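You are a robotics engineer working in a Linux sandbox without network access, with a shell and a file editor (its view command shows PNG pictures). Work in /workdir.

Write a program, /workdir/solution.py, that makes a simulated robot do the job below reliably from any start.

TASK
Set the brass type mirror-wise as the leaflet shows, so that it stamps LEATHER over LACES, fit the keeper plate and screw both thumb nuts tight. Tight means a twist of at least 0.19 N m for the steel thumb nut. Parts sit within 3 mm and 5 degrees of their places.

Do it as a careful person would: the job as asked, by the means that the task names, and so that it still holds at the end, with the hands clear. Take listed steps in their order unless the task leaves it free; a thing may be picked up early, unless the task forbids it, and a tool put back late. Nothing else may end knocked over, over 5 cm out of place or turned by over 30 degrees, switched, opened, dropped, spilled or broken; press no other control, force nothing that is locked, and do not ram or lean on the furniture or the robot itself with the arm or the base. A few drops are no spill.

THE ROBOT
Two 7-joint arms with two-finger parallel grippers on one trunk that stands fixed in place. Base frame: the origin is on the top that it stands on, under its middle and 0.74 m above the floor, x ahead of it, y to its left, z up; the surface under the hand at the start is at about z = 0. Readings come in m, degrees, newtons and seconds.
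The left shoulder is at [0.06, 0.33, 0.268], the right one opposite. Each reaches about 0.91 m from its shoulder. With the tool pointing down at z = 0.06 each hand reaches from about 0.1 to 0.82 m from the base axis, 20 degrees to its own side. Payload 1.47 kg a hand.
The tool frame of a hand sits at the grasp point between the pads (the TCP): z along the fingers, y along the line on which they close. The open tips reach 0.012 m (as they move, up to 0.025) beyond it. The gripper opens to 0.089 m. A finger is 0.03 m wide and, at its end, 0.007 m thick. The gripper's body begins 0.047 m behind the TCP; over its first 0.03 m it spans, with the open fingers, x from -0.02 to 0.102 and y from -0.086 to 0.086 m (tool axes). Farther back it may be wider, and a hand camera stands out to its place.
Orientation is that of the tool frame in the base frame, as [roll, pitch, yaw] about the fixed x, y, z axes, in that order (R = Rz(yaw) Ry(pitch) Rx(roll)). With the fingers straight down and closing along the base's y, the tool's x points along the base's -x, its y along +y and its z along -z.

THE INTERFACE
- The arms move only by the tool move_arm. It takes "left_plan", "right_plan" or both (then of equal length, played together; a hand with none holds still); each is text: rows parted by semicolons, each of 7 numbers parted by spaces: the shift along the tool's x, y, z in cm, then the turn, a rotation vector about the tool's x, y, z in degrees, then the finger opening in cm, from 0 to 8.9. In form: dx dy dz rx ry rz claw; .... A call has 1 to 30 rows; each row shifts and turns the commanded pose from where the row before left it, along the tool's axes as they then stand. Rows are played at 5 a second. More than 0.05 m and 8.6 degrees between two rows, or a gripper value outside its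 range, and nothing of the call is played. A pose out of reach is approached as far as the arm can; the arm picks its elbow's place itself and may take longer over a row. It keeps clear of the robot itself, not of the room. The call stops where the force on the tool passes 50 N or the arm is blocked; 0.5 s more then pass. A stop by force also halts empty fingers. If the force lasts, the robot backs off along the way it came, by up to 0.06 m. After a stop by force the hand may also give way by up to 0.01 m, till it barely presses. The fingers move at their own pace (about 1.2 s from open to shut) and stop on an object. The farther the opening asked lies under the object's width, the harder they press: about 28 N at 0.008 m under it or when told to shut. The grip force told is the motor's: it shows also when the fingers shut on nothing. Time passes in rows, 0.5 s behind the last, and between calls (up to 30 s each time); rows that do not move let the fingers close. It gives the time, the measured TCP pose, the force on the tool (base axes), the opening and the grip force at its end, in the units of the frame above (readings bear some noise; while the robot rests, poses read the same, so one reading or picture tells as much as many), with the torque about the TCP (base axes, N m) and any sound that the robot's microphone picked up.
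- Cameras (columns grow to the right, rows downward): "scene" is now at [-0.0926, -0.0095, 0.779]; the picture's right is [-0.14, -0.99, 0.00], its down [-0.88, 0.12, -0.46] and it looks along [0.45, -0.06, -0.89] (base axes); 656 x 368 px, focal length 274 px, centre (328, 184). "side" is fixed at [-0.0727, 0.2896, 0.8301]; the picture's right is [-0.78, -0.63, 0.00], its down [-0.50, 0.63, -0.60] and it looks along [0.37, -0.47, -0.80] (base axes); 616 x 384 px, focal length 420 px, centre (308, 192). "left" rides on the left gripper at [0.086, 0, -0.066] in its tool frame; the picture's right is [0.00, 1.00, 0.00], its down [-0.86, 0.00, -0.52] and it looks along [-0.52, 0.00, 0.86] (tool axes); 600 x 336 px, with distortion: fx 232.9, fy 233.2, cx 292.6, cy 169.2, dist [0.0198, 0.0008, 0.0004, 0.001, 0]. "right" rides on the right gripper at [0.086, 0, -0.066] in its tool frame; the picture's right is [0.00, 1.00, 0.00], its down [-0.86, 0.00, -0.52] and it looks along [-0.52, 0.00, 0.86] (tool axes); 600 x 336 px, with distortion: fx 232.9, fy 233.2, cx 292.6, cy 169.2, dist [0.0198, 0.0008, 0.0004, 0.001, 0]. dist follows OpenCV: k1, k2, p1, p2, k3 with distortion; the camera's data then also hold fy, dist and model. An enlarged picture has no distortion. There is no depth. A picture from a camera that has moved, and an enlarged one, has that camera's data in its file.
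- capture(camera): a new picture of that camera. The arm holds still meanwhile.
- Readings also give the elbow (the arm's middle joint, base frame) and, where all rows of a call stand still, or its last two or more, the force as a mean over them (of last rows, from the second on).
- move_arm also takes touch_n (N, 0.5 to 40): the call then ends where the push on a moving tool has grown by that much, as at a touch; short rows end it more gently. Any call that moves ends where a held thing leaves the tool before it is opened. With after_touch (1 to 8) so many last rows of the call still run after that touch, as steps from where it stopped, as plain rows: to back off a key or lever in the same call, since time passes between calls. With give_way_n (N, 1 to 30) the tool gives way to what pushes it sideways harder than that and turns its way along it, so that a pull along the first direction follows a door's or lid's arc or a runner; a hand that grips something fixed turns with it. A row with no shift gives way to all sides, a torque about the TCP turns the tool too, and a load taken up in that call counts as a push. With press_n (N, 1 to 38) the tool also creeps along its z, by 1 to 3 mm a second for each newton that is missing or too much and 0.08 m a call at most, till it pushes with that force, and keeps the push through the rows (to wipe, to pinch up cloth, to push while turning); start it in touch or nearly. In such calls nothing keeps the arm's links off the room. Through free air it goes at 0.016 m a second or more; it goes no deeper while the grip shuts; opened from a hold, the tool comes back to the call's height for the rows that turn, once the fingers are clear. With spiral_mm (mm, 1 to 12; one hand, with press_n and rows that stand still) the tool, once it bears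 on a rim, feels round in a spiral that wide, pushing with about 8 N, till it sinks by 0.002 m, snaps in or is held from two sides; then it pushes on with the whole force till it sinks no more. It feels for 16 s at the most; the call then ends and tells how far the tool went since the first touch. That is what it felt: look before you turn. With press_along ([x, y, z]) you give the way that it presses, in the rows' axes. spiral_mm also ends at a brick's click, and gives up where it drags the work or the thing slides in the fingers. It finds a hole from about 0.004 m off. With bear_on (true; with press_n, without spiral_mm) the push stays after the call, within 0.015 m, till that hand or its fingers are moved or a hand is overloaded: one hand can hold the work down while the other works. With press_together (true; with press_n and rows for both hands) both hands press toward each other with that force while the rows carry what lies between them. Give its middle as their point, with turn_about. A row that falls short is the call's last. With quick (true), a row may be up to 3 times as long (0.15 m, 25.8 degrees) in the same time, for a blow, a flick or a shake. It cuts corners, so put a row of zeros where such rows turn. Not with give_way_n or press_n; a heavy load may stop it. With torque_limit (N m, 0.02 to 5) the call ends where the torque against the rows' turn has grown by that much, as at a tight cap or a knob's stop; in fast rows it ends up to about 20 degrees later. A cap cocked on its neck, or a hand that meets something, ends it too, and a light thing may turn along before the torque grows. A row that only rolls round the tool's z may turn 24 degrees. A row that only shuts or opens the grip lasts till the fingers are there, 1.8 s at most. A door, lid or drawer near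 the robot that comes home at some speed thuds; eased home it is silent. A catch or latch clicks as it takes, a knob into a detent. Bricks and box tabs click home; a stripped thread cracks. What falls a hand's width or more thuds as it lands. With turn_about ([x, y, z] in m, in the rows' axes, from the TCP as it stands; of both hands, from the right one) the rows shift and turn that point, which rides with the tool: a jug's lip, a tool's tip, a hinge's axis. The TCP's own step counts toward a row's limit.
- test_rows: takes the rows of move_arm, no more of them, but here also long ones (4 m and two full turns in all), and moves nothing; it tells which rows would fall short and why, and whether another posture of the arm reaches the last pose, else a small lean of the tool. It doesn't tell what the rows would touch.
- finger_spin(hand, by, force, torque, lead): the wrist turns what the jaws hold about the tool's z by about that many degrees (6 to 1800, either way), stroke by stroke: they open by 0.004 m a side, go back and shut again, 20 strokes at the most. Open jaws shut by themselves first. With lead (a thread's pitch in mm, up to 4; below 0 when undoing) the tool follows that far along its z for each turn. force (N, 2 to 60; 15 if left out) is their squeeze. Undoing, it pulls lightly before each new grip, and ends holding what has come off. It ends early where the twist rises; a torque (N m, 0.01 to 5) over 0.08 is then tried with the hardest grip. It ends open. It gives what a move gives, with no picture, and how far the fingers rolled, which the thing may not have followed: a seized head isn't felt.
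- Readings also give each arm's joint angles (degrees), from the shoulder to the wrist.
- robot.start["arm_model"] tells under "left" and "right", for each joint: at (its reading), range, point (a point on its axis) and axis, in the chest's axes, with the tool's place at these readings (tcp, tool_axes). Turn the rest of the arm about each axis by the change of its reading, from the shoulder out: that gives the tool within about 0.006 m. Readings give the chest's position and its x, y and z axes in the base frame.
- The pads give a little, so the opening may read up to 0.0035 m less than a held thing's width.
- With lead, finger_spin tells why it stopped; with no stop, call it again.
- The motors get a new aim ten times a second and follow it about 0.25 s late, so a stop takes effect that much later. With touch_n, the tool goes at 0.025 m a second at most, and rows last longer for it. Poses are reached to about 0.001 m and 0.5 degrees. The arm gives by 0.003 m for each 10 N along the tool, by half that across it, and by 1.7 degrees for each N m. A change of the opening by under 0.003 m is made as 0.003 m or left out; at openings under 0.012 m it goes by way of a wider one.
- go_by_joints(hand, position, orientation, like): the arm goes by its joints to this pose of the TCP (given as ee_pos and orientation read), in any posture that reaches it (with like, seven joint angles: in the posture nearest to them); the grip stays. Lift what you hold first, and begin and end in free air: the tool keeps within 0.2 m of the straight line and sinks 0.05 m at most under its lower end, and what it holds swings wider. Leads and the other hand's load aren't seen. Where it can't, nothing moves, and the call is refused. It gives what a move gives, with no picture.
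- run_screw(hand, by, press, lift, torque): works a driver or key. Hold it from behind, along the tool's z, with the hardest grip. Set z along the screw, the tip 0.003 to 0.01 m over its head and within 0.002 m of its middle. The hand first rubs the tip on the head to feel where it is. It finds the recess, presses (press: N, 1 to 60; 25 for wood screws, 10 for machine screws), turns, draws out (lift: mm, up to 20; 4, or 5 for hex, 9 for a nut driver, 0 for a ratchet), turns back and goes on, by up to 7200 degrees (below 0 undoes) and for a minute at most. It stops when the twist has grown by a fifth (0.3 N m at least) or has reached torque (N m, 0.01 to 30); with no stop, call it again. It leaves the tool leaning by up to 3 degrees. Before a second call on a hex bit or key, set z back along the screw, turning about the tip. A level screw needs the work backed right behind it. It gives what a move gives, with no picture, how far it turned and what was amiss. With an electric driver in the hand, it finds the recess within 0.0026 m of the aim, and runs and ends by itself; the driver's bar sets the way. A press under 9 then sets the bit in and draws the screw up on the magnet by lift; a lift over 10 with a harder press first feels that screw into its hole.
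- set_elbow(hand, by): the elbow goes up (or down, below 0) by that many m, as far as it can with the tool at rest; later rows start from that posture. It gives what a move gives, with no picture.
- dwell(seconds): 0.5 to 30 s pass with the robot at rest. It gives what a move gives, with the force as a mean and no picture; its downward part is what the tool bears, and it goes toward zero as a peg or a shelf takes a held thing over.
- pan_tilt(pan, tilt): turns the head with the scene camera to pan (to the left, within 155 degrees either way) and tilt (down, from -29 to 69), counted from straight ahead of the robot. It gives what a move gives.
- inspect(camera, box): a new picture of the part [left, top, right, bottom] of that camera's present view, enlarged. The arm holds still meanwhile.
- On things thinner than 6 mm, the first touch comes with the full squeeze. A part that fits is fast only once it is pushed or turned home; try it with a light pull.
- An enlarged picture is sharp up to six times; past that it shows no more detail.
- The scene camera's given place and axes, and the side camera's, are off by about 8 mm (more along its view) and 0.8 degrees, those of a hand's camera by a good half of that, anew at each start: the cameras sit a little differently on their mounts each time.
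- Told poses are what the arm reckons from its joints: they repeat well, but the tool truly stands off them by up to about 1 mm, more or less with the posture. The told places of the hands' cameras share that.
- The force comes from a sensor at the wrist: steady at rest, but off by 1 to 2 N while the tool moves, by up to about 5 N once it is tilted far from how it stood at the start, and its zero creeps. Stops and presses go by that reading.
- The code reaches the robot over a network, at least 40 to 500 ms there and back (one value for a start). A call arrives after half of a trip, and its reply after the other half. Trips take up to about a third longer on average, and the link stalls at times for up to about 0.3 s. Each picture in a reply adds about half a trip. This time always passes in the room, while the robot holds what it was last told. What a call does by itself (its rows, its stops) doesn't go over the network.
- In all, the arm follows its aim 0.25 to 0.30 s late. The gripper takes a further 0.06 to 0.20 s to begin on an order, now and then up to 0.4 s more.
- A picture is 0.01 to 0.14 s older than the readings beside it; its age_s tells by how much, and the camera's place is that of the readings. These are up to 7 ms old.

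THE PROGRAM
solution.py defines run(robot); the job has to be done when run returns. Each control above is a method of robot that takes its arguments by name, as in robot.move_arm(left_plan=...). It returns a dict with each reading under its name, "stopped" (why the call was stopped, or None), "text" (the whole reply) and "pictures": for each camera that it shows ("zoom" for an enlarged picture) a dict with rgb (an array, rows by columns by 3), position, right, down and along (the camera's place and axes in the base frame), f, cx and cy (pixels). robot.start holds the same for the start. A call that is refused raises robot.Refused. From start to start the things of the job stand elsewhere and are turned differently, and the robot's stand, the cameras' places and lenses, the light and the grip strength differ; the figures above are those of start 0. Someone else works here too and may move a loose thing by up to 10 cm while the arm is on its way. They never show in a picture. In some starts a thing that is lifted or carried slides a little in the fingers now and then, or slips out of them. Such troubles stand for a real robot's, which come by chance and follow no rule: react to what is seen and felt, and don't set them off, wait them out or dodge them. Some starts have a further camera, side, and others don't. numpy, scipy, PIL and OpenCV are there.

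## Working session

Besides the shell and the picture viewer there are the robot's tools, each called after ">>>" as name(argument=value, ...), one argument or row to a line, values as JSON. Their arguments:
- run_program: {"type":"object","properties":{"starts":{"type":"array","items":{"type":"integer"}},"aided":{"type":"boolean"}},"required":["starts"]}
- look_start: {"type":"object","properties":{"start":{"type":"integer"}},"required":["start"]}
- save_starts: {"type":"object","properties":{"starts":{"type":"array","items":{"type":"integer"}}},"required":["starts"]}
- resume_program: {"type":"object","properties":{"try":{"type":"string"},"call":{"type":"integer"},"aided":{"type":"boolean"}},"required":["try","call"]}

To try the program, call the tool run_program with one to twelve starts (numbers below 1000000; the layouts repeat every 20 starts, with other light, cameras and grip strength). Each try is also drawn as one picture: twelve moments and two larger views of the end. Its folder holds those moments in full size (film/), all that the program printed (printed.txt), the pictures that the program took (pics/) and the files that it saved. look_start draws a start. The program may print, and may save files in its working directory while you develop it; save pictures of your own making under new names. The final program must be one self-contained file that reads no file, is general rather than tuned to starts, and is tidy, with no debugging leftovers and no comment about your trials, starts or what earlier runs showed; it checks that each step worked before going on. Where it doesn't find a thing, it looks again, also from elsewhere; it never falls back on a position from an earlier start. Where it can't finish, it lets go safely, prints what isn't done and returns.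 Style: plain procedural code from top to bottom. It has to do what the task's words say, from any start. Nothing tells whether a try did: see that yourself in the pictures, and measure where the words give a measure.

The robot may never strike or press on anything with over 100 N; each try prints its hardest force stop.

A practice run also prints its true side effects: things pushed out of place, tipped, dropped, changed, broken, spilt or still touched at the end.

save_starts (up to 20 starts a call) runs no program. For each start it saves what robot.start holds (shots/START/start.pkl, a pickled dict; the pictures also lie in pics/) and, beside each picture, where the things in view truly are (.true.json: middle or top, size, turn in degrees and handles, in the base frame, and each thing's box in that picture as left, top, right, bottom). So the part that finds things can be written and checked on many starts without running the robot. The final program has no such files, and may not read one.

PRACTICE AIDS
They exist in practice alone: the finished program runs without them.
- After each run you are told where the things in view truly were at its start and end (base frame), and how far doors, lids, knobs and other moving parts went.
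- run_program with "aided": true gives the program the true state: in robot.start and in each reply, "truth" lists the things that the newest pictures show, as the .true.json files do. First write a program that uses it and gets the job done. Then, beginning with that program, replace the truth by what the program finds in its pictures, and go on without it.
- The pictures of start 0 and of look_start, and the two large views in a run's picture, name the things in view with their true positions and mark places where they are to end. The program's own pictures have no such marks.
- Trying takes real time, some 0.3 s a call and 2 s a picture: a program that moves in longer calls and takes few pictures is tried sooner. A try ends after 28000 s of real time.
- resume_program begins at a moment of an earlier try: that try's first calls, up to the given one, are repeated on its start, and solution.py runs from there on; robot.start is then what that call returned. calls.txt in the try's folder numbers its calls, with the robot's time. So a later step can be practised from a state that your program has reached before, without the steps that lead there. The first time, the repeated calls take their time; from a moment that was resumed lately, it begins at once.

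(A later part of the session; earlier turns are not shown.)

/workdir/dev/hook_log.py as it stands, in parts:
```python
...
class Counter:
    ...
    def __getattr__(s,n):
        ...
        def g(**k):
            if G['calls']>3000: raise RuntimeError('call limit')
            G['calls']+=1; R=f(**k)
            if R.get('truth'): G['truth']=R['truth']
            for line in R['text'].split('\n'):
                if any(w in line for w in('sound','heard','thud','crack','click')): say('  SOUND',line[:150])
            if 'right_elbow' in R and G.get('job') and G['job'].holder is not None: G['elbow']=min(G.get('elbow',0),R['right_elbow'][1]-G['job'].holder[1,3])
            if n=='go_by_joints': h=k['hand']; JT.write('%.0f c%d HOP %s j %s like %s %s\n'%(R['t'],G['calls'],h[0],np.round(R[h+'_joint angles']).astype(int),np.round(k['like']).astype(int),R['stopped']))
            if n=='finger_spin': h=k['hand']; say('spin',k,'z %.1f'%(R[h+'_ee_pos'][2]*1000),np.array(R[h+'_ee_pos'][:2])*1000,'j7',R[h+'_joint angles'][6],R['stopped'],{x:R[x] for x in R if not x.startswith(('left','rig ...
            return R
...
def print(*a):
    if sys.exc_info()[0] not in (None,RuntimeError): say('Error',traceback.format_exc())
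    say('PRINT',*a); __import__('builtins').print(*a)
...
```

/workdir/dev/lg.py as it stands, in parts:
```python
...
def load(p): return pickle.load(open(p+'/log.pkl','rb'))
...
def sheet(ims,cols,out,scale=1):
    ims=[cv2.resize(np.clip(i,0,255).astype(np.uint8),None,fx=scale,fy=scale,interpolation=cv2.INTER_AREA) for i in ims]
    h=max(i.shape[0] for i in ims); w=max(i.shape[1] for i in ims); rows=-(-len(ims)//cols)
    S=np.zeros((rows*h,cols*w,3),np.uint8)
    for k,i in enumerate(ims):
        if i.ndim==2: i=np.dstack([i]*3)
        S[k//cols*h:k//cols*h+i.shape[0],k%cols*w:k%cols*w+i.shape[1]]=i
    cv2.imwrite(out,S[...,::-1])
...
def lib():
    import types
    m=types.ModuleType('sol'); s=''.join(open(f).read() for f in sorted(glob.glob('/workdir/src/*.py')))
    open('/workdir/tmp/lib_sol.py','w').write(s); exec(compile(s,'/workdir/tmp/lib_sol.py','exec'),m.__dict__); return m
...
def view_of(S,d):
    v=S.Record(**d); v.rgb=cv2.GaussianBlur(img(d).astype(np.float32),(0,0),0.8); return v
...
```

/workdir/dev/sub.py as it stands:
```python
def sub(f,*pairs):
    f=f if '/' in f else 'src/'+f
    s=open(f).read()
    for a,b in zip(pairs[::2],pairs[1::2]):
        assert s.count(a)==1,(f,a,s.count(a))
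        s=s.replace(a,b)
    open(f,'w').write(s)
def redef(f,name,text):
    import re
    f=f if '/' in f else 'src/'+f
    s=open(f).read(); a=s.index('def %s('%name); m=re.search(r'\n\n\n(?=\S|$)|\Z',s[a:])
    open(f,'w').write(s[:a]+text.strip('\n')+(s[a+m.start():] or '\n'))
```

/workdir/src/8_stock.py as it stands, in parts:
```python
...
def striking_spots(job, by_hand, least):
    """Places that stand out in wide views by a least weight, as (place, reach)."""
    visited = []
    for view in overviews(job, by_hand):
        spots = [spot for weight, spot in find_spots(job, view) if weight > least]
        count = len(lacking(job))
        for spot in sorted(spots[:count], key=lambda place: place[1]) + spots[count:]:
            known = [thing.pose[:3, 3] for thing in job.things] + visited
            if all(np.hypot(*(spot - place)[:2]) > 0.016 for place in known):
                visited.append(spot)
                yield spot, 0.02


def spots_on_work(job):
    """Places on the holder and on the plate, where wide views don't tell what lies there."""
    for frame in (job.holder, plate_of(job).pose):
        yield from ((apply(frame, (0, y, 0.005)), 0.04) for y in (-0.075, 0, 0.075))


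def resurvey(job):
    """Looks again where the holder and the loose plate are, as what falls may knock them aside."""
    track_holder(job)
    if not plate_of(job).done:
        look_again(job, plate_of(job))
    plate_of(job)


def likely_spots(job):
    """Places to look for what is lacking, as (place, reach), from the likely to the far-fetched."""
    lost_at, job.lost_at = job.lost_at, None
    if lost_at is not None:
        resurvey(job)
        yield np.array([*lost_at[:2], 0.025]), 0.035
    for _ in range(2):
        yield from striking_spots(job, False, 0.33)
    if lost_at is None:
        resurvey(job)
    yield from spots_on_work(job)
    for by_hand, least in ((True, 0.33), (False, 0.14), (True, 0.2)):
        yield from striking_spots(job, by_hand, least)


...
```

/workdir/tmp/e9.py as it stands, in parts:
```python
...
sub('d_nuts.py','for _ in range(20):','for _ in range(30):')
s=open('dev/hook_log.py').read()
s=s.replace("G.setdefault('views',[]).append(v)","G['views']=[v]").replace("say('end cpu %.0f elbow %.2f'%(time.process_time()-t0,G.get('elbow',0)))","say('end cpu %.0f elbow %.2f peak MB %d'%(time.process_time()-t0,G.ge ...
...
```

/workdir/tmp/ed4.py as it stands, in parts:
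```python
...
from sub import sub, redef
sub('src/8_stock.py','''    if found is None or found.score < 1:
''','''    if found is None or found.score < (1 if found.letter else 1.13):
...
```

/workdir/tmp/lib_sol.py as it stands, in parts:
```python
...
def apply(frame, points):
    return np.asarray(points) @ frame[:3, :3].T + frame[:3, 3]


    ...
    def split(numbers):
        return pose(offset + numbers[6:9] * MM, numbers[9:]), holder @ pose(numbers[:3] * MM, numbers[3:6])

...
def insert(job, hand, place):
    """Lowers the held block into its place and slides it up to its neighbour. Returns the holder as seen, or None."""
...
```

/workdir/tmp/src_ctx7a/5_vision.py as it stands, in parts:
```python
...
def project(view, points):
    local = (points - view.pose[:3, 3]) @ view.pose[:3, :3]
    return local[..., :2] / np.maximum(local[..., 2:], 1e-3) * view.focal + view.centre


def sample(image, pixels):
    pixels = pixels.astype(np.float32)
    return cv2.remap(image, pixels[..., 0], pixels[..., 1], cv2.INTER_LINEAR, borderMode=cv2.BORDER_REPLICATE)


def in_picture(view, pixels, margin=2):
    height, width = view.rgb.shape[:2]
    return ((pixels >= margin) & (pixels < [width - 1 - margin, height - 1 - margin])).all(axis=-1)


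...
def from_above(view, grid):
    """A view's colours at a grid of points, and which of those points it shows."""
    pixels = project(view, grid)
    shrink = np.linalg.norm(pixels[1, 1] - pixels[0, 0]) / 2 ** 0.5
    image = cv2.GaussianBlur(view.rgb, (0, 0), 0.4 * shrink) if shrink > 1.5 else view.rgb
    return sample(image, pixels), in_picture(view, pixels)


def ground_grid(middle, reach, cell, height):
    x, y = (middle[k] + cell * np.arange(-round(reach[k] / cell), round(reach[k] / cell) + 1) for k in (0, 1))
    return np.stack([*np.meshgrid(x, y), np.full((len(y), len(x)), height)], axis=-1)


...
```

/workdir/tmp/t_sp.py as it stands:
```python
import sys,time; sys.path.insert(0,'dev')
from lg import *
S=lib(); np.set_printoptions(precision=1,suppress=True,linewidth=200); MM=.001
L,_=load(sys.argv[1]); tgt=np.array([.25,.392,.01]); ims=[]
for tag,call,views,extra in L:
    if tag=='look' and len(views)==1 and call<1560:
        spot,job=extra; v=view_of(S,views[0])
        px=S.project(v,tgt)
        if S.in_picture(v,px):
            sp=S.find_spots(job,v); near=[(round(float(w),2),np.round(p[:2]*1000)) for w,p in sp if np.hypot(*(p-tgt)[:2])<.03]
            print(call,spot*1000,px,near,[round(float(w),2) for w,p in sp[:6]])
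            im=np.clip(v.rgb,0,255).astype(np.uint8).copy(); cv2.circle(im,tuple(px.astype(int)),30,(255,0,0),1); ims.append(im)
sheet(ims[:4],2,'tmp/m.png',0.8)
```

View /workdir/tmp/m.png

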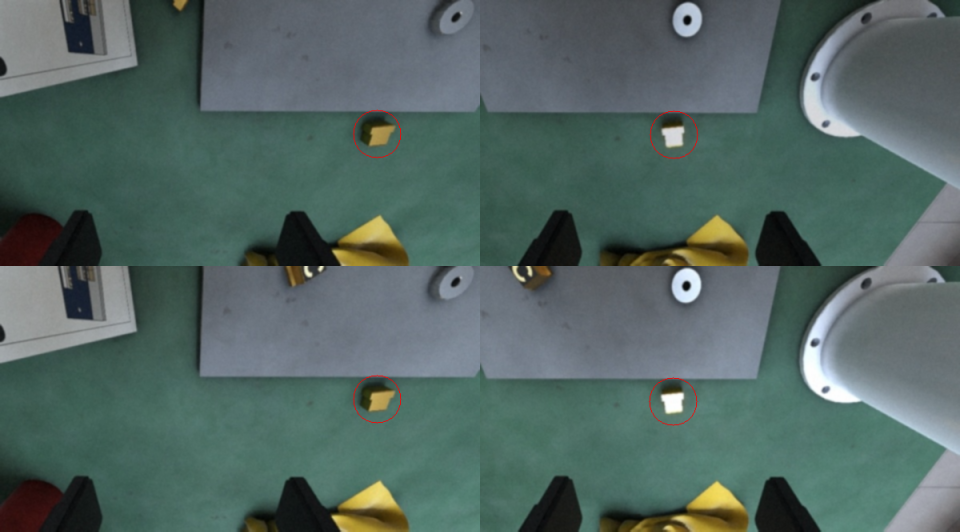

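```bash
cd /workdir && cat > tmp/ed5.py <<'EOF'
import sys; sys.path.insert(0,'dev')
from sub import sub, redef
redef('src/5_vision.py','from_above','''def from_above(view, grid):
    """A view's colours at a grid of points, and which of those points it shows."""
    pixels = project(view, grid)
    shown = in_picture(view, pixels)
    spacing = np.linalg.norm(pixels[1:, 1:] - pixels[:-1, :-1], axis=-1)[shown[1:, 1:]] / 2 ** 0.5
    shrink = np.median(spacing) if len(spacing) else 0
    image = cv2.GaussianBlur(view.rgb, (0, 0), 0.4 * shrink) if shrink > 1.5 else view.rgb
    return sample(image, pixels), shown
''')
EOF
python3 - <<'EOF'
import sys; sys.path.insert(0,'/workdir/dev')
from lg import *
S=lib(); L,_=load('/workdir/runs/032_start274')
for tag,call,views,extra in L:
    if tag=='look' and len(views)==1 and call<390:
        v=view_of(S,views[0]); g=S.apply(extra[1].bench,S.ground_grid((0,0),(0.28,0.48),.0015,-.012)); p=S.project(v,g); print(call,'shrink %.1f'%(np.linalg.norm(p[1,1]-p[0,0])/2**.5))
EOF
python3 tmp/ed5.py; python3 tmp/t_sp.py runs/032_start274; grep -n "inspect" runs/032_start274/calls.txt | sed -n 10,30p | tr '\n' ';'; python3 - <<'EOF'
import sys,glob,json; sys.path.insert(0,'/workdir/dev')
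from lg import *
fs=sorted(glob.glob('/workdir/runs/032_start274/pics/*_zoom.json'),key=lambda f:int(f.split('/')[-1].split('_')[0]))
sc=[f for f in fs if json.load(open(f))['position'][2]>.6]; print([f.split('/')[-1] for f in sc])
sheet([cv2.imread(f[:-5]+'.png')[...,::-1] for f in sc[3:7]],2,'/workdir/tmp/m.png',1)
EOF
```

```text
339 shrink 2.7
343 shrink 1.0
356 shrink 1.1
373 shrink 404.1
379 shrink 403.9
383 shrink 403.9
379 [398.2 365.5  10. ] [471.6 167.4] [(0.72, array([268., 381.]))] [0.72, 0.37, 0.36, 0.26, 0.24, 0.16]
383 [198.2 364.5  10. ] [242.2 169. ] [(0.42, array([262., 384.])), (0.41, array([243., 383.]))] [0.42, 0.41, 0.22, 0.22, 0.19, 0.17]
1254 [398.2 365.5  10. ] [471.1 166.3] [(0.71, array([268., 381.]))] [0.71, 0.37, 0.27, 0.25, 0.16, 0.07]
1258 [198.2 364.5  10. ] [241.7 169.5] [(0.42, array([261., 384.])), (0.4, array([243., 383.]))] [0.42, 0.4, 0.22, 0.22, 0.18, 0.18]
1543 [398.2 365.5  10. ] [263.6 271.1] [(0.69, array([262., 387.]))] [0.69, 0.38, 0.29, 0.23, 0.23, 0.11]
39:39 48.4 s inspect;52:52 67.2 s inspect;55:55 70.2 s inspect;58:58 73.8 s inspect;62:62 77.7 s inspect;65:65 82.5 s inspect;69:69 86.3 s inspect;72:72 90.8 s inspect;75:75 93.7 s inspect;82:82 103.7 s inspect;83:83 103.9 s inspect;91:91 115.5 s inspect;95:95 119.3 s inspect;103:103 133.1 s inspect;104:104 133.3 s inspect;113:113 144.7 s inspect;116:116 148.9 s inspect;119:119 151.8 s inspect;122:122 157.2 s inspect;125:125 160.0 s inspect;128:128 162.6 s inspect;['008_zoom.json', '009_zoom.json', '099_zoom.json', '100_zoom.json', '124_zoom.json', '125_zoom.json', '275_zoom.json', '276_zoom.json', '432_zoom.json', '433_zoom.json', '1180_zoom.json', '1181_zoom.json', '1182_zoom.json', '1183_zoom.json', '1331_zoom.json', '1332_zoom.json', '1688_zoom.json', '1689_zoom.json', '1845_zoom.json',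 '1846_zoom.json']
```

View /workdir/tmp/m.png

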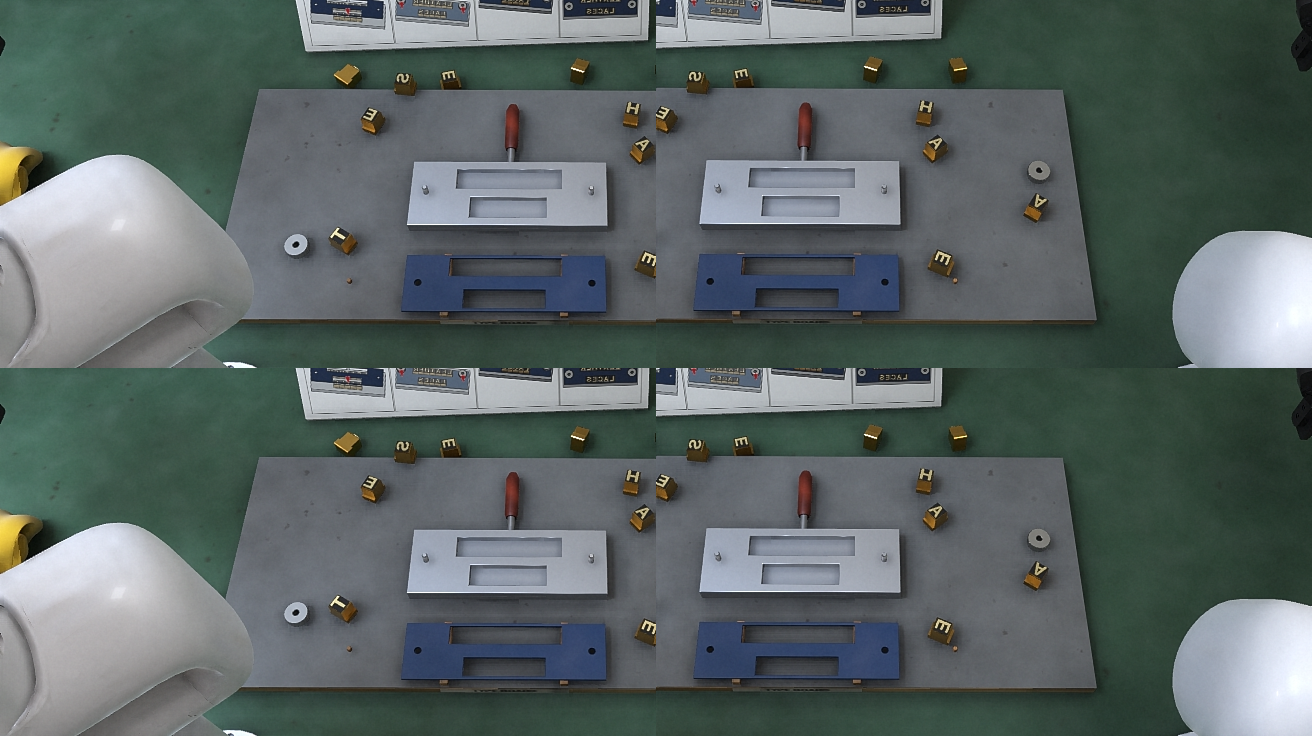

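```bash
cd /workdir && cat > tmp/ed6.py <<'EOF'
import sys; sys.path.insert(0,'dev')
from sub import sub, redef
sub('src/8_stock.py','''    if lost_at is None:
        resurvey(job)
    yield from spots_on_work(job)
    for by_hand, least in ((True, 0.33), (False, 0.14), (True, 0.2)):
        yield from striking_spots(job, by_hand, least)
''','''    if lost_at is not None:
        yield from spots_on_work(job)
    yield from striking_spots(job, True, 0.33)
    resurvey(job)
    yield from spots_on_work(job)
    for by_hand, least in ((False, 0.14), (True, 0.2)):
        yield from striking_spots(job, by_hand, least)
''','''                yield spot, 0.02
''','''                yield spot, 0.03 if by_hand else 0.02
''')
sub('dev/hook_log.py',"G['calls']>3000","G['calls']>3300")
EOF
python3 tmp/ed6.py; python3 dev/build.py dev/hook_fault.py dev/hook_log.py
```

```text
(no output)
```

>>> run_program(
  starts=[280,282,283,287,289,294,295,296],
  aided=true,
)

```text
start 280: the program ran to its end; ended at 3287 s after 1747 calls; force stops 0; side effects: none; picture: runs/033_start280/film.png
truly, at the start (base frame, m): type holder middle [0.339, -0.035, 0.029], turned -90.0 degrees; letter l block middle [0.475, -0.017, 0.011], turned -85.0 degrees; letter e block middle [0.354, 0.164, 0.026], turned 150.0 degrees; letter a block middle [0.263, -0.234, 0.026], turned 61.0 degrees; letter t block middle [0.214, 0.131, 0.026], turned -136.0 degrees; letter h block middle [0.456, -0.093, 0.012], turned -15.0 degrees; letter e block middle [0.459, 0.088, 0.012], turned -25.0 degrees; letter r block middle [0.357, -0.196, 0.026], turned 64.0 degrees; letter l block middle [0.215, 0.247, 0.026], turned 60.0 degrees; letter a block middle [0.328, -0.241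, 0.026], turned -13.0 degrees; letter c block middle [0.46, 0.151, 0.012], turned 28.0 degrees; letter e block middle [0.304, -0.286, 0.026], turned -170.0 degrees; letter s block middle [0.443, 0.046, 0.026], turned 72.0 degrees; blue keeper plate middle [0.2, -0.035, 0.024], turned -90.0 degrees; steel thumb nut middle [0.266, 0.224, 0.019], turned -47.0 degrees; steel thumb nut middle [0.361, -0.305, 0.019], turned -8.0 degrees
truly, at the end (base frame, m): type holder middle [0.339, -0.035, 0.029], turned -90.0 degrees; letter l block middle [0.283, -0.067, 0.034], turned -90.0 degrees; letter e block middle [0.317, -0.004, 0.034], turned -91.0 degrees; letter a block middle [0.317, -0.052, 0.034], turned -91.0 degrees; letter t block middle [0.317, -0.036, 0.034], turned -91.0 degrees; letter h block middle [0.317, -0.02, 0.034], turned -91.0 degrees; letter e block middle [0.317, -0.068, 0.034], turned -91.0 degrees; letter r block middle [0.317, 0.013, 0.034], turned -91.0 degrees; letter l block middle [0.317, -0.084, 0.034], turned -91.0 degrees; letter a block middle [0.283, -0.051, 0.034], turned -90.0 degrees; letter c block middle [0.283, -0.035, 0.034], turned -90.0 degrees; letter e block middle [0.283, -0.019, 0.034], turned -90.0 degrees; letter s block middle [0.283, -0.003, 0.034], turned -90.0 degrees; blue keeper plate middle [0.3, -0.036, 0.032], turned -90.0 degrees; steel thumb nut middle [0.301, 0.053, 0.039], turned -26.0 degrees; steel thumb nut middle [0.299, -0.123, 0.039], turned 4.0 degrees
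The type is set, the keeper plate is on and both thumb nuts are tight.

start 282: the program ran to its end; ended at 3646 s after 1831 calls; force stops 0; side effects: none; picture: runs/033_start282/film.png
truly, at the start (base frame, m): type holder middle [0.339, -0.035, 0.029], turned -90.0 degrees; letter l block middle [0.471, -0.206, 0.008], turned 95.0 degrees; letter e block middle [0.46, 0.036, 0.012], turned -55.0 degrees; letter a block middle [0.298, -0.244, 0.026], turned -117.0 degrees; letter t block middle [0.294, 0.132, 0.026], turned -173.0 degrees; letter h block middle [0.335, -0.181, 0.026], turned -166.0 degrees; letter e block middle [0.46, 0.165, 0.012], turned -34.0 degrees; letter r block middle [0.463, -0.143, 0.012], turned -93.0 degrees; letter l block middle [0.289, 0.213, 0.026], turned 135.0 degrees; letter a block middle [0.34, -0.25, 0.026], turned -90.0 degrees; letter c block middle [0.457, -0.103, 0.012], turned 173.0 degrees; letter e block middle [0.244, -0.361, 0.008], turned 57.0 degrees; letter s block middle [0.481, -0.028, 0.011], turned 86.0 degrees; blue keeper plate middle [0.2, -0.035, 0.024], turned -90.0 degrees; steel thumb nut middle [0.238, 0.173, 0.019], turned 24.0 degrees; steel thumb nut middle [0.283, -0.201, 0.019], turned 13.0 degrees
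truly, at the end (base frame, m): type holder middle [0.338, -0.036, 0.029], turned -91.0 degrees; letter l block middle [0.282, -0.068, 0.034], turned -91.0 degrees; letter e block middle [0.316, -0.068, 0.034], turned -91.0 degrees; letter a block middle [0.316, -0.052, 0.034], turned -91.0 degrees; letter t block middle [0.316, -0.036, 0.034], turned -91.0 degrees; letter h block middle [0.316, -0.02, 0.034], turned -91.0 degrees; letter e block middle [0.316, -0.004, 0.034], turned -90.0 degrees; letter r block middle [0.317, 0.012, 0.034], turned -90.0 degrees; letter l block middle [0.316, -0.084, 0.034], turned -91.0 degrees; letter a block middle [0.282, -0.052, 0.034], turned -90.0 degrees; letter c block middle [0.282, -0.036, 0.034], turned -90.0 degrees; letter e block middle [0.282, -0.02, 0.034], turned -90.0 degrees; letter s block middle [0.282, -0.004, 0.034], turned -90.0 degrees; blue keeper plate middle [0.299, -0.036, 0.032], turned -91.0 degrees; steel thumb nut middle [0.3, 0.052, 0.039], turned 63.0 degrees; steel thumb nut middle [0.298, -0.124, 0.039], turned 21.0 degrees
The type is set, the keeper plate is on and both thumb nuts are tight.

start 283: the program ran to its end; ended at 2964 s after 1650 calls; force stops 0; side effects: none; picture: runs/033_start283/film.png
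truly, at the start (base frame, m): type holder middle [0.389, 0.015, 0.029], turned -90.0 degrees; letter l block middle [0.514, 0.062, 0.012], turned -164.0 degrees; letter e block middle [0.526, 0.164, 0.011], turned -108.0 degrees; letter a block middle [0.406, -0.234, 0.026], turned -90.0 degrees; letter t block middle [0.292, 0.171, 0.026], turned -113.0 degrees; letter h block middle [0.52, -0.017, 0.008], turned 131.0 degrees; letter e block middle [0.39, 0.23, 0.026], turned -90.0 degrees; letter r block middle [0.49, -0.073, 0.026], turned -173.0 degrees; letter l block middle [0.325, 0.328, 0.012], turned -117.0 degrees; letter a block middle [0.363, -0.165, 0.026], turned 14.0 degrees; letter c block middle [0.512, 0.207, 0.012], turned 57.0 degrees; letter e block middle [0.45, -0.245, 0.026], turned 107.0 degrees; letter s block middle [0.409, 0.149, 0.026], turned 163.0 degrees; blue keeper plate middle [0.25, 0.015, 0.024], turned -90.0 degrees; steel thumb nut middle [0.372, 0.323, 0.012], turned -58.0 degrees; steel thumb nut middle [0.313, -0.153, 0.019], turned 128.0 degrees
truly, at the end (base frame, m): type holder middle [0.389, 0.015, 0.029], turned -90.0 degrees; letter l block middle [0.367, -0.033, 0.034], turned -90.0 degrees; letter e block middle [0.333, 0.031, 0.034], turned -90.0 degrees; letter a block middle [0.367, -0.001, 0.034], turned -90.0 degrees; letter t block middle [0.367, 0.015, 0.034], turned -90.0 degrees; letter h block middle [0.367, 0.031, 0.034], turned -90.0 degrees; letter e block middle [0.367, -0.017, 0.034], turned -90.0 degrees; letter r block middle [0.367, 0.064, 0.034], turned -90.0 degrees; letter l block middle [0.333, -0.018, 0.034], turned -90.0 degrees; letter a block middle [0.333, -0.002, 0.034], turned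 -90.0 degrees; letter c block middle [0.333, 0.015, 0.034], turned -90.0 degrees; letter e block middle [0.367, 0.047, 0.034], turned -90.0 degrees; letter s block middle [0.333, 0.048, 0.034], turned -90.0 degrees; blue keeper plate middle [0.349, 0.015, 0.032], turned -90.0 degrees; steel thumb nut middle [0.349, 0.103, 0.039], turned -9.0 degrees; steel thumb nut middle [0.35, -0.073, 0.039], turned 143.0 degrees
The type is set, the keeper plate is on and both thumb nuts are tight.

start 287: the program ran to its end; ended at 5665 s after 3049 calls; force stops 0; side effects: none; picture: runs/033_start287/film.png
truly, at the start (base frame, m): type holder middle [0.339, 0.065, 0.029], turned -90.0 degrees; letter l block middle [0.476, -0.134, 0.011], turned 64.0 degrees; letter e block middle [0.44, 0.166, 0.026], turned -170.0 degrees; letter a block middle [0.387, -0.219, 0.026], turned -112.0 degrees; letter t block middle [0.246, 0.231, 0.026], turned -180.0 degrees; letter h block middle [0.467, 0.051, 0.011], turned -90.0 degrees; letter e block middle [0.383, 0.242, 0.026], turned 65.0 degrees; letter r block middle [0.478, -0.089, 0.008], turned 157.0 degrees; letter l block middle [0.21, 0.278, 0.026], turned 121.0 degrees; letter a block middle [0.398, -0.138, 0.026], turned 89.0 degrees; letter c block middle [0.318, 0.197, 0.026], turned 150.0 degrees; letter e block middle [0.172, -0.103, 0.026], turned -116.0 degrees; letter s block middle [0.47, 0.264, 0.008], turned 146.0 degrees; blue keeper plate middle [0.2, 0.065, 0.024], turned -90.0 degrees; steel thumb nut middle [0.266, 0.39, 0.005], turned 21.0 degrees; steel thumb nut middle [0.294, -0.189, 0.019], turned -9.0 degrees
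truly, at the end (base frame, m): type holder middle [0.337, 0.064, 0.029], turned -90.0 degrees; letter l block middle [0.281, 0.032, 0.034], turned -90.0 degrees; letter e block middle [0.316, 0.032, 0.034], turned -90.0 degrees; letter a block middle [0.282, 0.048, 0.034], turned -90.0 degrees; letter t block middle [0.316, 0.064, 0.034], turned -90.0 degrees; letter h block middle [0.316, 0.08, 0.034], turned -90.0 degrees; letter e block middle [0.316, 0.096, 0.034], turned -90.0 degrees; letter r block middle [0.315, 0.112, 0.034], turned -90.0 degrees; letter l block middle [0.315, 0.016, 0.034], turned -90.0 degrees; letter a block middle [0.316, 0.048, 0.034], turned -90.0 degrees; letter c block middle [0.282, 0.064, 0.034], turned -90.0 degrees; letter e block middle [0.281, 0.08, 0.034], turned -90.0 degrees; letter s block middle [0.281, 0.097, 0.034], turned -90.0 degrees; blue keeper plate middle [0.299, 0.065, 0.032], turned -90.0 degrees; steel thumb nut middle [0.299, 0.152, 0.039], turned -157.0 degrees; steel thumb nut middle [0.298, -0.024, 0.039], turned 173.0 degrees
The type is set, the keeper plate is on and both thumb nuts are tight.

start 289: the program ran to its end; ended at 3510 s after 2197 calls; force stops 0; side effects: none; picture: runs/033_start289/film.png
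truly, at the start (base frame, m): type holder middle [0.389, 0.015, 0.029], turned -90.0 degrees; letter l block middle [0.485, -0.161, 0.026], turned -19.0 degrees; letter e block middle [0.508, 0.195, 0.012], turned 32.0 degrees; letter a block middle [0.33, -0.157, 0.026], turned -76.0 degrees; letter t block middle [0.355, 0.343, 0.008], turned 131.0 degrees; letter h block middle [0.392, -0.143, 0.026], turned 140.0 degrees; letter e block middle [0.449, 0.215, 0.026], turned -50.0 degrees; letter r block middle [0.45, -0.2, 0.026], turned -90.0 degrees; letter l block middle [0.275, 0.22, 0.026], turned 79.0 degrees; letter a block middle [0.474, -0.116, 0.026], turned 34.0 degrees; letter c block middle [0.361, 0.16, 0.026], turned 86.0 degrees; letter e block middle [0.385, -0.271, 0.026], turned -170.0 degrees; letter s block middle [0.398, 0.201, 0.026], turned 9.0 degrees; blue keeper plate middle [0.25, 0.015, 0.024], turned -90.0 degrees; steel thumb nut middle [0.267, 0.27, 0.019], turned 31.0 degrees; steel thumb nut middle [0.316, -0.312, 0.005], turned -67.0 degrees
truly, at the end (base frame, m): type holder middle [0.389, 0.014, 0.029], turned -90.0 degrees; letter l block middle [0.367, -0.034, 0.034], turned -90.0 degrees; letter e block middle [0.367, 0.046, 0.034], turned -90.0 degrees; letter a block middle [0.367, -0.002, 0.034], turned -90.0 degrees; letter t block middle [0.367, 0.014, 0.034], turned -90.0 degrees; letter h block middle [0.367, 0.03, 0.034], turned -90.0 degrees; letter e block middle [0.367, -0.018, 0.034], turned -90.0 degrees; letter r block middle [0.367, 0.062, 0.034], turned -90.0 degrees; letter l block middle [0.333, -0.018, 0.034], turned -90.0 degrees; letter a block middle [0.333, -0.002, 0.034], turned -90.0 degrees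; letter c block middle [0.333, 0.014, 0.034], turned -90.0 degrees; letter e block middle [0.333, 0.03, 0.034], turned -90.0 degrees; letter s block middle [0.333, 0.046, 0.034], turned -90.0 degrees; blue keeper plate middle [0.35, 0.013, 0.032], turned -90.0 degrees; steel thumb nut middle [0.35, 0.102, 0.039], turned 39.0 degrees; steel thumb nut middle [0.35, -0.074, 0.039], turned 69.0 degrees
The type is set, the keeper plate is on and both thumb nuts are tight.

start 294: the program ran to its end; ended at 3666 s after 2023 calls; force stops 0; side effects: none; picture: runs/033_start294/film.png
truly, at the start (base frame, m): type holder middle [0.339, 0.065, 0.029], turned -90.0 degrees; letter l block middle [0.476, -0.012, 0.011], turned -110.0 degrees; letter e block middle [0.394, 0.223, 0.026], turned -113.0 degrees; letter a block middle [0.285, -0.185, 0.026], turned 56.0 degrees; letter t block middle [0.246, 0.236, 0.026], turned -30.0 degrees; letter h block middle [0.404, -0.071, 0.026], turned 77.0 degrees; letter e block middle [0.458, 0.142, 0.012], turned 15.0 degrees; letter r block middle [0.476, -0.113, 0.011], turned 102.0 degrees; letter l block middle [0.25, 0.392, 0.008], turned -88.0 degrees; letter a block middle [0.357, -0.081, 0.026], turned -141.0 degrees; letter c block middle [0.467, 0.264, 0.008], turned -37.0 degrees; letter e block middle [0.221, -0.081, 0.026], turned -24.0 degrees; letter s block middle [0.444, 0.192, 0.026], turned -6.0 degrees; blue keeper plate middle [0.2, 0.065, 0.024], turned -90.0 degrees; steel thumb nut middle [0.242, 0.284, 0.019], turned -179.0 degrees; steel thumb nut middle [0.331, -0.193, 0.019], turned -131.0 degrees
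truly, at the end (base frame, m): type holder middle [0.338, 0.065, 0.029], turned -90.0 degrees; letter l block middle [0.315, 0.016, 0.034], turned -90.0 degrees; letter e block middle [0.316, 0.096, 0.034], turned -90.0 degrees; letter a block middle [0.282, 0.049, 0.034], turned -90.0 degrees; letter t block middle [0.316, 0.064, 0.034], turned -90.0 degrees; letter h block middle [0.316, 0.08, 0.034], turned -90.0 degrees; letter e block middle [0.282, 0.081, 0.034], turned -90.0 degrees; letter r block middle [0.317, 0.113, 0.034], turned -90.0 degrees; letter l block middle [0.282, 0.033, 0.034], turned -90.0 degrees; letter a block middle [0.316, 0.048, 0.034], turned -90.0 degrees; letter c block middle [0.282, 0.065, 0.034], turned -90.0 degrees; letter e block middle [0.316, 0.032, 0.034], turned -90.0 degrees; letter s block middle [0.282, 0.097, 0.034], turned -90.0 degrees; blue keeper plate middle [0.298, 0.064, 0.032], turned -90.0 degrees; steel thumb nut middle [0.3, 0.153, 0.039], turned 80.0 degrees; steel thumb nut middle [0.298, -0.023, 0.039], turned 96.0 degrees
The type is set, the keeper plate is on and both thumb nuts are tight.

start 295: the program ran to its end; ended at 3217 s after 1919 calls; force stops 0; side effects: none; picture: runs/033_start295/film.png
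truly, at the start (base frame, m): type holder middle [0.389, -0.071, 0.029], turned -91.0 degrees; letter l block middle [0.481, -0.28, 0.026], turned -144.0 degrees; letter e block middle [0.537, -0.162, 0.012], turned -159.0 degrees; letter a block middle [0.358, -0.31, 0.026], turned -10.0 degrees; letter t block middle [0.269, 0.087, 0.026], turned 177.0 degrees; letter h block middle [0.53, -0.048, 0.011], turned 115.0 degrees; letter e block middle [0.451, 0.119, 0.026], turned -20.0 degrees; letter r block middle [0.426, -0.201, 0.026], turned 87.0 degrees; letter l block middle [0.271, 0.164, 0.026], turned 127.0 degrees; letter a block middle [0.464, -0.216, 0.026], turned -4.0 degrees; letter c block middle [0.409, 0.086, 0.026], turned -110.0 degrees; letter e block middle [0.448, -0.327, 0.026], turned -5.0 degrees; letter s block middle [0.497, 0.133, 0.026], turned 72.0 degrees; blue keeper plate middle [0.25, -0.07, 0.024], turned -91.0 degrees; steel thumb nut middle [0.344, 0.136, 0.019], turned 128.0 degrees; steel thumb nut middle [0.218, -0.241, 0.019], turned -117.0 degrees
truly, at the end (base frame, m): type holder middle [0.388, -0.074, 0.029], turned -92.0 degrees; letter l block middle [0.364, -0.122, 0.034], turned -92.0 degrees; letter e block middle [0.332, -0.057, 0.034], turned -92.0 degrees; letter a block middle [0.331, -0.089, 0.034], turned -92.0 degrees; letter t block middle [0.366, -0.074, 0.034], turned -92.0 degrees; letter h block middle [0.366, -0.058, 0.034], turned -92.0 degrees; letter e block middle [0.365, -0.106, 0.034], turned -92.0 degrees; letter r block middle [0.367, -0.025, 0.034], turned -92.0 degrees; letter l block middle [0.331, -0.105, 0.034], turned -92.0 degrees; letter a block middle [0.365, -0.09, 0.034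], turned -92.0 degrees; letter c block middle [0.332, -0.073, 0.034], turned -92.0 degrees; letter e block middle [0.367, -0.042, 0.034], turned -92.0 degrees; letter s block middle [0.333, -0.041, 0.034], turned -92.0 degrees; blue keeper plate middle [0.348, -0.074, 0.032], turned -92.0 degrees; steel thumb nut middle [0.351, 0.015, 0.039], turned 142.0 degrees; steel thumb nut middle [0.346, -0.161, 0.039], turned 104.0 degrees
The type is set, the keeper plate is on and both thumb nuts are tight.

start 296: the program ran to its end; ended at 3552 s after 2152 calls; force stops 0; side effects: none; picture: runs/033_start296/film.png
truly, at the start (base frame, m): type holder middle [0.389, -0.035, 0.029], turned -90.0 degrees; letter l block middle [0.517, -0.068, 0.008], turned -31.0 degrees; letter e block middle [0.525, 0.062, 0.011], turned -97.0 degrees; letter a block middle [0.329, -0.281, 0.026], turned -179.0 degrees; letter t block middle [0.329, 0.244, 0.026], turned 180.0 degrees; letter h block middle [0.524, 0.079, 0.011], turned 88.0 degrees; letter e block middle [0.509, -0.027, 0.012], turned 162.0 degrees; letter r block middle [0.436, -0.255, 0.026], turned -31.0 degrees; letter l block middle [0.329, 0.159, 0.026], turned -52.0 degrees; letter a block middle [0.515, -0.135, 0.012], turned 168.0 degrees; letter c block middle [0.401, 0.122, 0.026], turned -74.0 degrees; letter e block middle [0.394, -0.326, 0.026], turned -10.0 degrees; letter s block middle [0.453, 0.099, 0.026], turned 67.0 degrees; blue keeper plate middle [0.25, -0.035, 0.024], turned -90.0 degrees; steel thumb nut middle [0.275, 0.173, 0.019], turned -9.0 degrees; steel thumb nut middle [0.34, -0.192, 0.019], turned 45.0 degrees
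truly, at the end (base frame, m): type holder middle [0.389, -0.036, 0.029], turned -90.0 degrees; letter l block middle [0.333, -0.068, 0.034], turned -90.0 degrees; letter e block middle [0.367, -0.004, 0.034], turned -90.0 degrees; letter a block middle [0.333, -0.052, 0.034], turned -90.0 degrees; letter t block middle [0.367, -0.036, 0.034], turned -90.0 degrees; letter h block middle [0.367, -0.02, 0.034], turned -90.0 degrees; letter e block middle [0.333, -0.02, 0.034], turned -90.0 degrees; letter r block middle [0.367, 0.012, 0.034], turned -90.0 degrees; letter l block middle [0.367, -0.084, 0.034], turned -90.0 degrees; letter a block middle [0.367, -0.052, 0.034], turned -90.0 degrees; letter c block middle [0.333, -0.036, 0.034], turned -90.0 degrees; letter e block middle [0.367, -0.068, 0.034], turned -90.0 degrees; letter s block middle [0.333, -0.004, 0.034], turned -90.0 degrees; blue keeper plate middle [0.349, -0.036, 0.032], turned -90.0 degrees; steel thumb nut middle [0.35, 0.052, 0.039], turned -13.0 degrees; steel thumb nut middle [0.35, -0.124, 0.039], turned 81.0 degrees
The type is set, the keeper plate is on and both thumb nuts are tight.
```

```bash
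cd /workdir && ls runs | tail -20 && wc -l src/*.py && cat dev/brief.sh && ls runs/033_start287
```

```text
027_start255
027_start259
028_start240
029_start245
030_start248
031_start259
032_start261
032_start266
032_start269
032_start274
032_start275
032_start278
033_start280
033_start282
033_start283
033_start287
033_start289
033_start294
033_start295
033_start296
    39 src/1_head.py
   127 src/2_geom.py
   124 src/3_shapes.py
   207 src/4_motion.py
   213 src/5_vision.py
   118 src/6_setup.py
   247 src/7_things.py
   193 src/8_stock.py
   177 src/9_grips.py
   192 src/a_handle.py
   164 src/b_type.py
    74 src/c_plate.py
   139 src/d_nuts.py
    37 src/e_run.py
  2051 total
#!/bin/bash
# brief.sh run : the unusual lines of a log
grep -E "LOST|FAULT|PRINT|drag|spiral|FAILED|False|SOUND|cross|out of reach|None$|Error|end cpu|= tighten|nut_on|= examine_plate" $1/log.txt | grep -v "overviews False" | cut -c1-${2:-150}
calls.txt
film
film.png
joints.txt
log.pkl
log.txt
pics
printed.txt
solution.py
```

```bash
cd /workdir && wc -l runs/033_start287/log.txt && head -c 9000 runs/033_start287/printed.txt
```

```text
725 runs/033_start287/log.txt
The type is set, the keeper plate is on and both thumb nuts are tight.
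```

```bash
cd /workdir && bash dev/brief.sh runs/033_start287 | head -60; cat dev/brief2.sh; awk '{print $2}' runs/033_start287/calls.txt | head -3; head -3 runs/033_start287/calls.txt | cut -c1-200
```

```text
 137.7 c94  = examine_plate plate None [200.6  64.2  23.6] tilt2 yaw-0.3 s0.95
 175.8 c119 = examine [ 164.1 -230.7] -> None
 434.6 c282 = examine [ 164.1 -230.7] -> None
 458.8 c294 = examine [445.9  29. ] -> None
 491.5 c313 = examine [536.9 -83.9] -> None
 509.6 c323 = examine [ 443.1 -233.5] -> None
 530.0 c333 = examine [462.3   9.4] -> None
 557.8 c347 = examine [546.9 136.5] -> None
 577.6 c359 = examine [526.  151.6] -> None
 604.0 c374 = examine [369.8 123.9] -> None
 617.9 c383 = examine [378.9 138.8] -> None
 685.0 c420   LOST block [316.   16.6  65.7]
 685.0 c420   = insert FAILED
 723.1 c447   = examine_plate plate None [200.3  64.4  23.7] tilt2 yaw-0.2 s0.96
 889.5 c534     = examine [440.  164.5] -> None
 889.5 c534   = pick False w88.1
1104.9 c663       FAULT drop block u 0.81 [126.5 241.6  85. ]
1109.5 c666       = cross it left the tool
1109.5 c666       LOST block [431.4 306.3  91.7]
1128.2 c681 = examine_plate plate None [200.3  64.3  23.4] tilt1 yaw-0.3 s0.94
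1228.0 c723       = cross stopped (left hand): the held thing left the tool; the commanded pose is now the measured one
1228.0 c723       LOST block [410.5 -86.4 100.9]
1260.5 c748 = examine_plate plate None [200.4  64.4  23.6] tilt2 yaw-0.2 s0.93
1359.5 c784         SOUND heard: thud
1361.4 c784       = cross stopped (right hand): the held thing left the tool; the commanded pose is now the measured one
1361.4 c784       LOST block [ 393.6 -144.3  137.8]
1384.0 c801 = examine_plate plate None [200.5  64.1  23.6] tilt2 yaw-0.2 s0.92
1401.8 c812 = examine [ 393.6 -144.3] -> None
1601.1 c925       FAULT drop block u 0.07 [ 175.6 -186.3   85. ]
1605.7 c928       = cross it left the tool
1605.7 c928       LOST block [ 487.4 -143.    99.8]
1623.8 c943 = examine_plate plate None [200.6  64.1  23.8] tilt2 yaw-0.2 s0.90
1642.1 c954 = examine [ 487.4 -143. ] -> None
1837.8 c1058      LOST block [408.9 -86.7  61.6]
1837.8 c1058    = pick False w9.9
1870.8 c1083= examine_plate plate None [200.6  64.3  23.5] tilt2 yaw-0.2 s0.93
1996.7 c1151      = cross stopped in row 1 (right hand): the held thing left the tool; the commanded pose is now the measured one
1996.7 c1151      LOST block [ 242.4 -129.7   76.1]
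2017.9 c1166= examine_plate plate None [200.5  64.5  23.6] tilt1 yaw-0.1 s0.93
2199.8 c1271  = cross stopped in row 1 (left hand): the held thing left the tool; the commanded pose is now the measured one
2199.8 c1271  LOST block [ 348.3 -172.7   90.7]
2199.8 c1271  = insert FAILED
2201.2 c1272  = cross stopped (left hand): the held thing left the tool; the commanded pose is now the measured one
2241.6 c1300  = examine_plate plate None [200.4  64.1  23.6] tilt2 yaw-0.2 s0.95
2429.8 c1415    move right {'press_n': 6, 'spiral_mm': 3} err [-1.9 -1.2 -8.2] F [ 0.1 -0.3  1.3] w18.0 stopped in row 3 (right hand): it sank and bea
2454.3 c1436    sits False R None like 0.00 sup 1.00 [-0.6  0.   0.1] [-0.  -0.   0.4]
2465.2 c1445    sits False R None like 0.00 sup 0.00 [0. 0. 0.] [0. 0. 0.]
2550.7 c1501  FAULT drop block u 1.00 [-20.5  -1.8  57.6]
2555.3 c1504  = cross it left the tool
2555.3 c1504  LOST block [279.   53.4  64. ]
2555.3 c1504  = insert FAILED
2574.7 c1520  = examine_plate plate None [200.3  64.4  23.3] tilt1 yaw-0.1 s0.95
2639.1 c1544  drag block None [284.3  52.1  33.8] tilt70 yaw-0.6 s1.11
2805.2 c1608  FAULT drop block u 0.88 [-26.  -17.7  85. ]
2809.7 c1611  = cross it left the tool
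2809.7 c1611  LOST block [274.4  35.3  91.6]
2809.7 c1611  = insert FAILED
2828.6 c1626  = examine_plate plate None [200.4  64.4  23.1] tilt1 yaw-0.1 s0.95
2844.9 c1635  = examine [274.4  35.3] -> None
2906.1 c1658  = examine [ 164.1 -230.7] -> None
#!/bin/bash
awk -v a=$2 -v b=$3 '$1>=a && $1<=b' $1/log.txt | grep -v "sits True\|sits False . None\|'touch_n': 10\|overviews\| spin " | awk '{ if ($0 ~ /examine .* -> None/) {n++; if (n<=2) print} else { if (n>2) print "   ... " n " empty examines"; n=0; print } } END {if (n>2) print "   ... " n " empty examines"}' | sed 's/  */ /g; s/\[ /[/g' | cut -c1-${4:-140}
1.9
3.9
5.9
1 1.9 s go_by_joints
2 3.9 s go_by_joints
3 5.9 s go_by_joints
```

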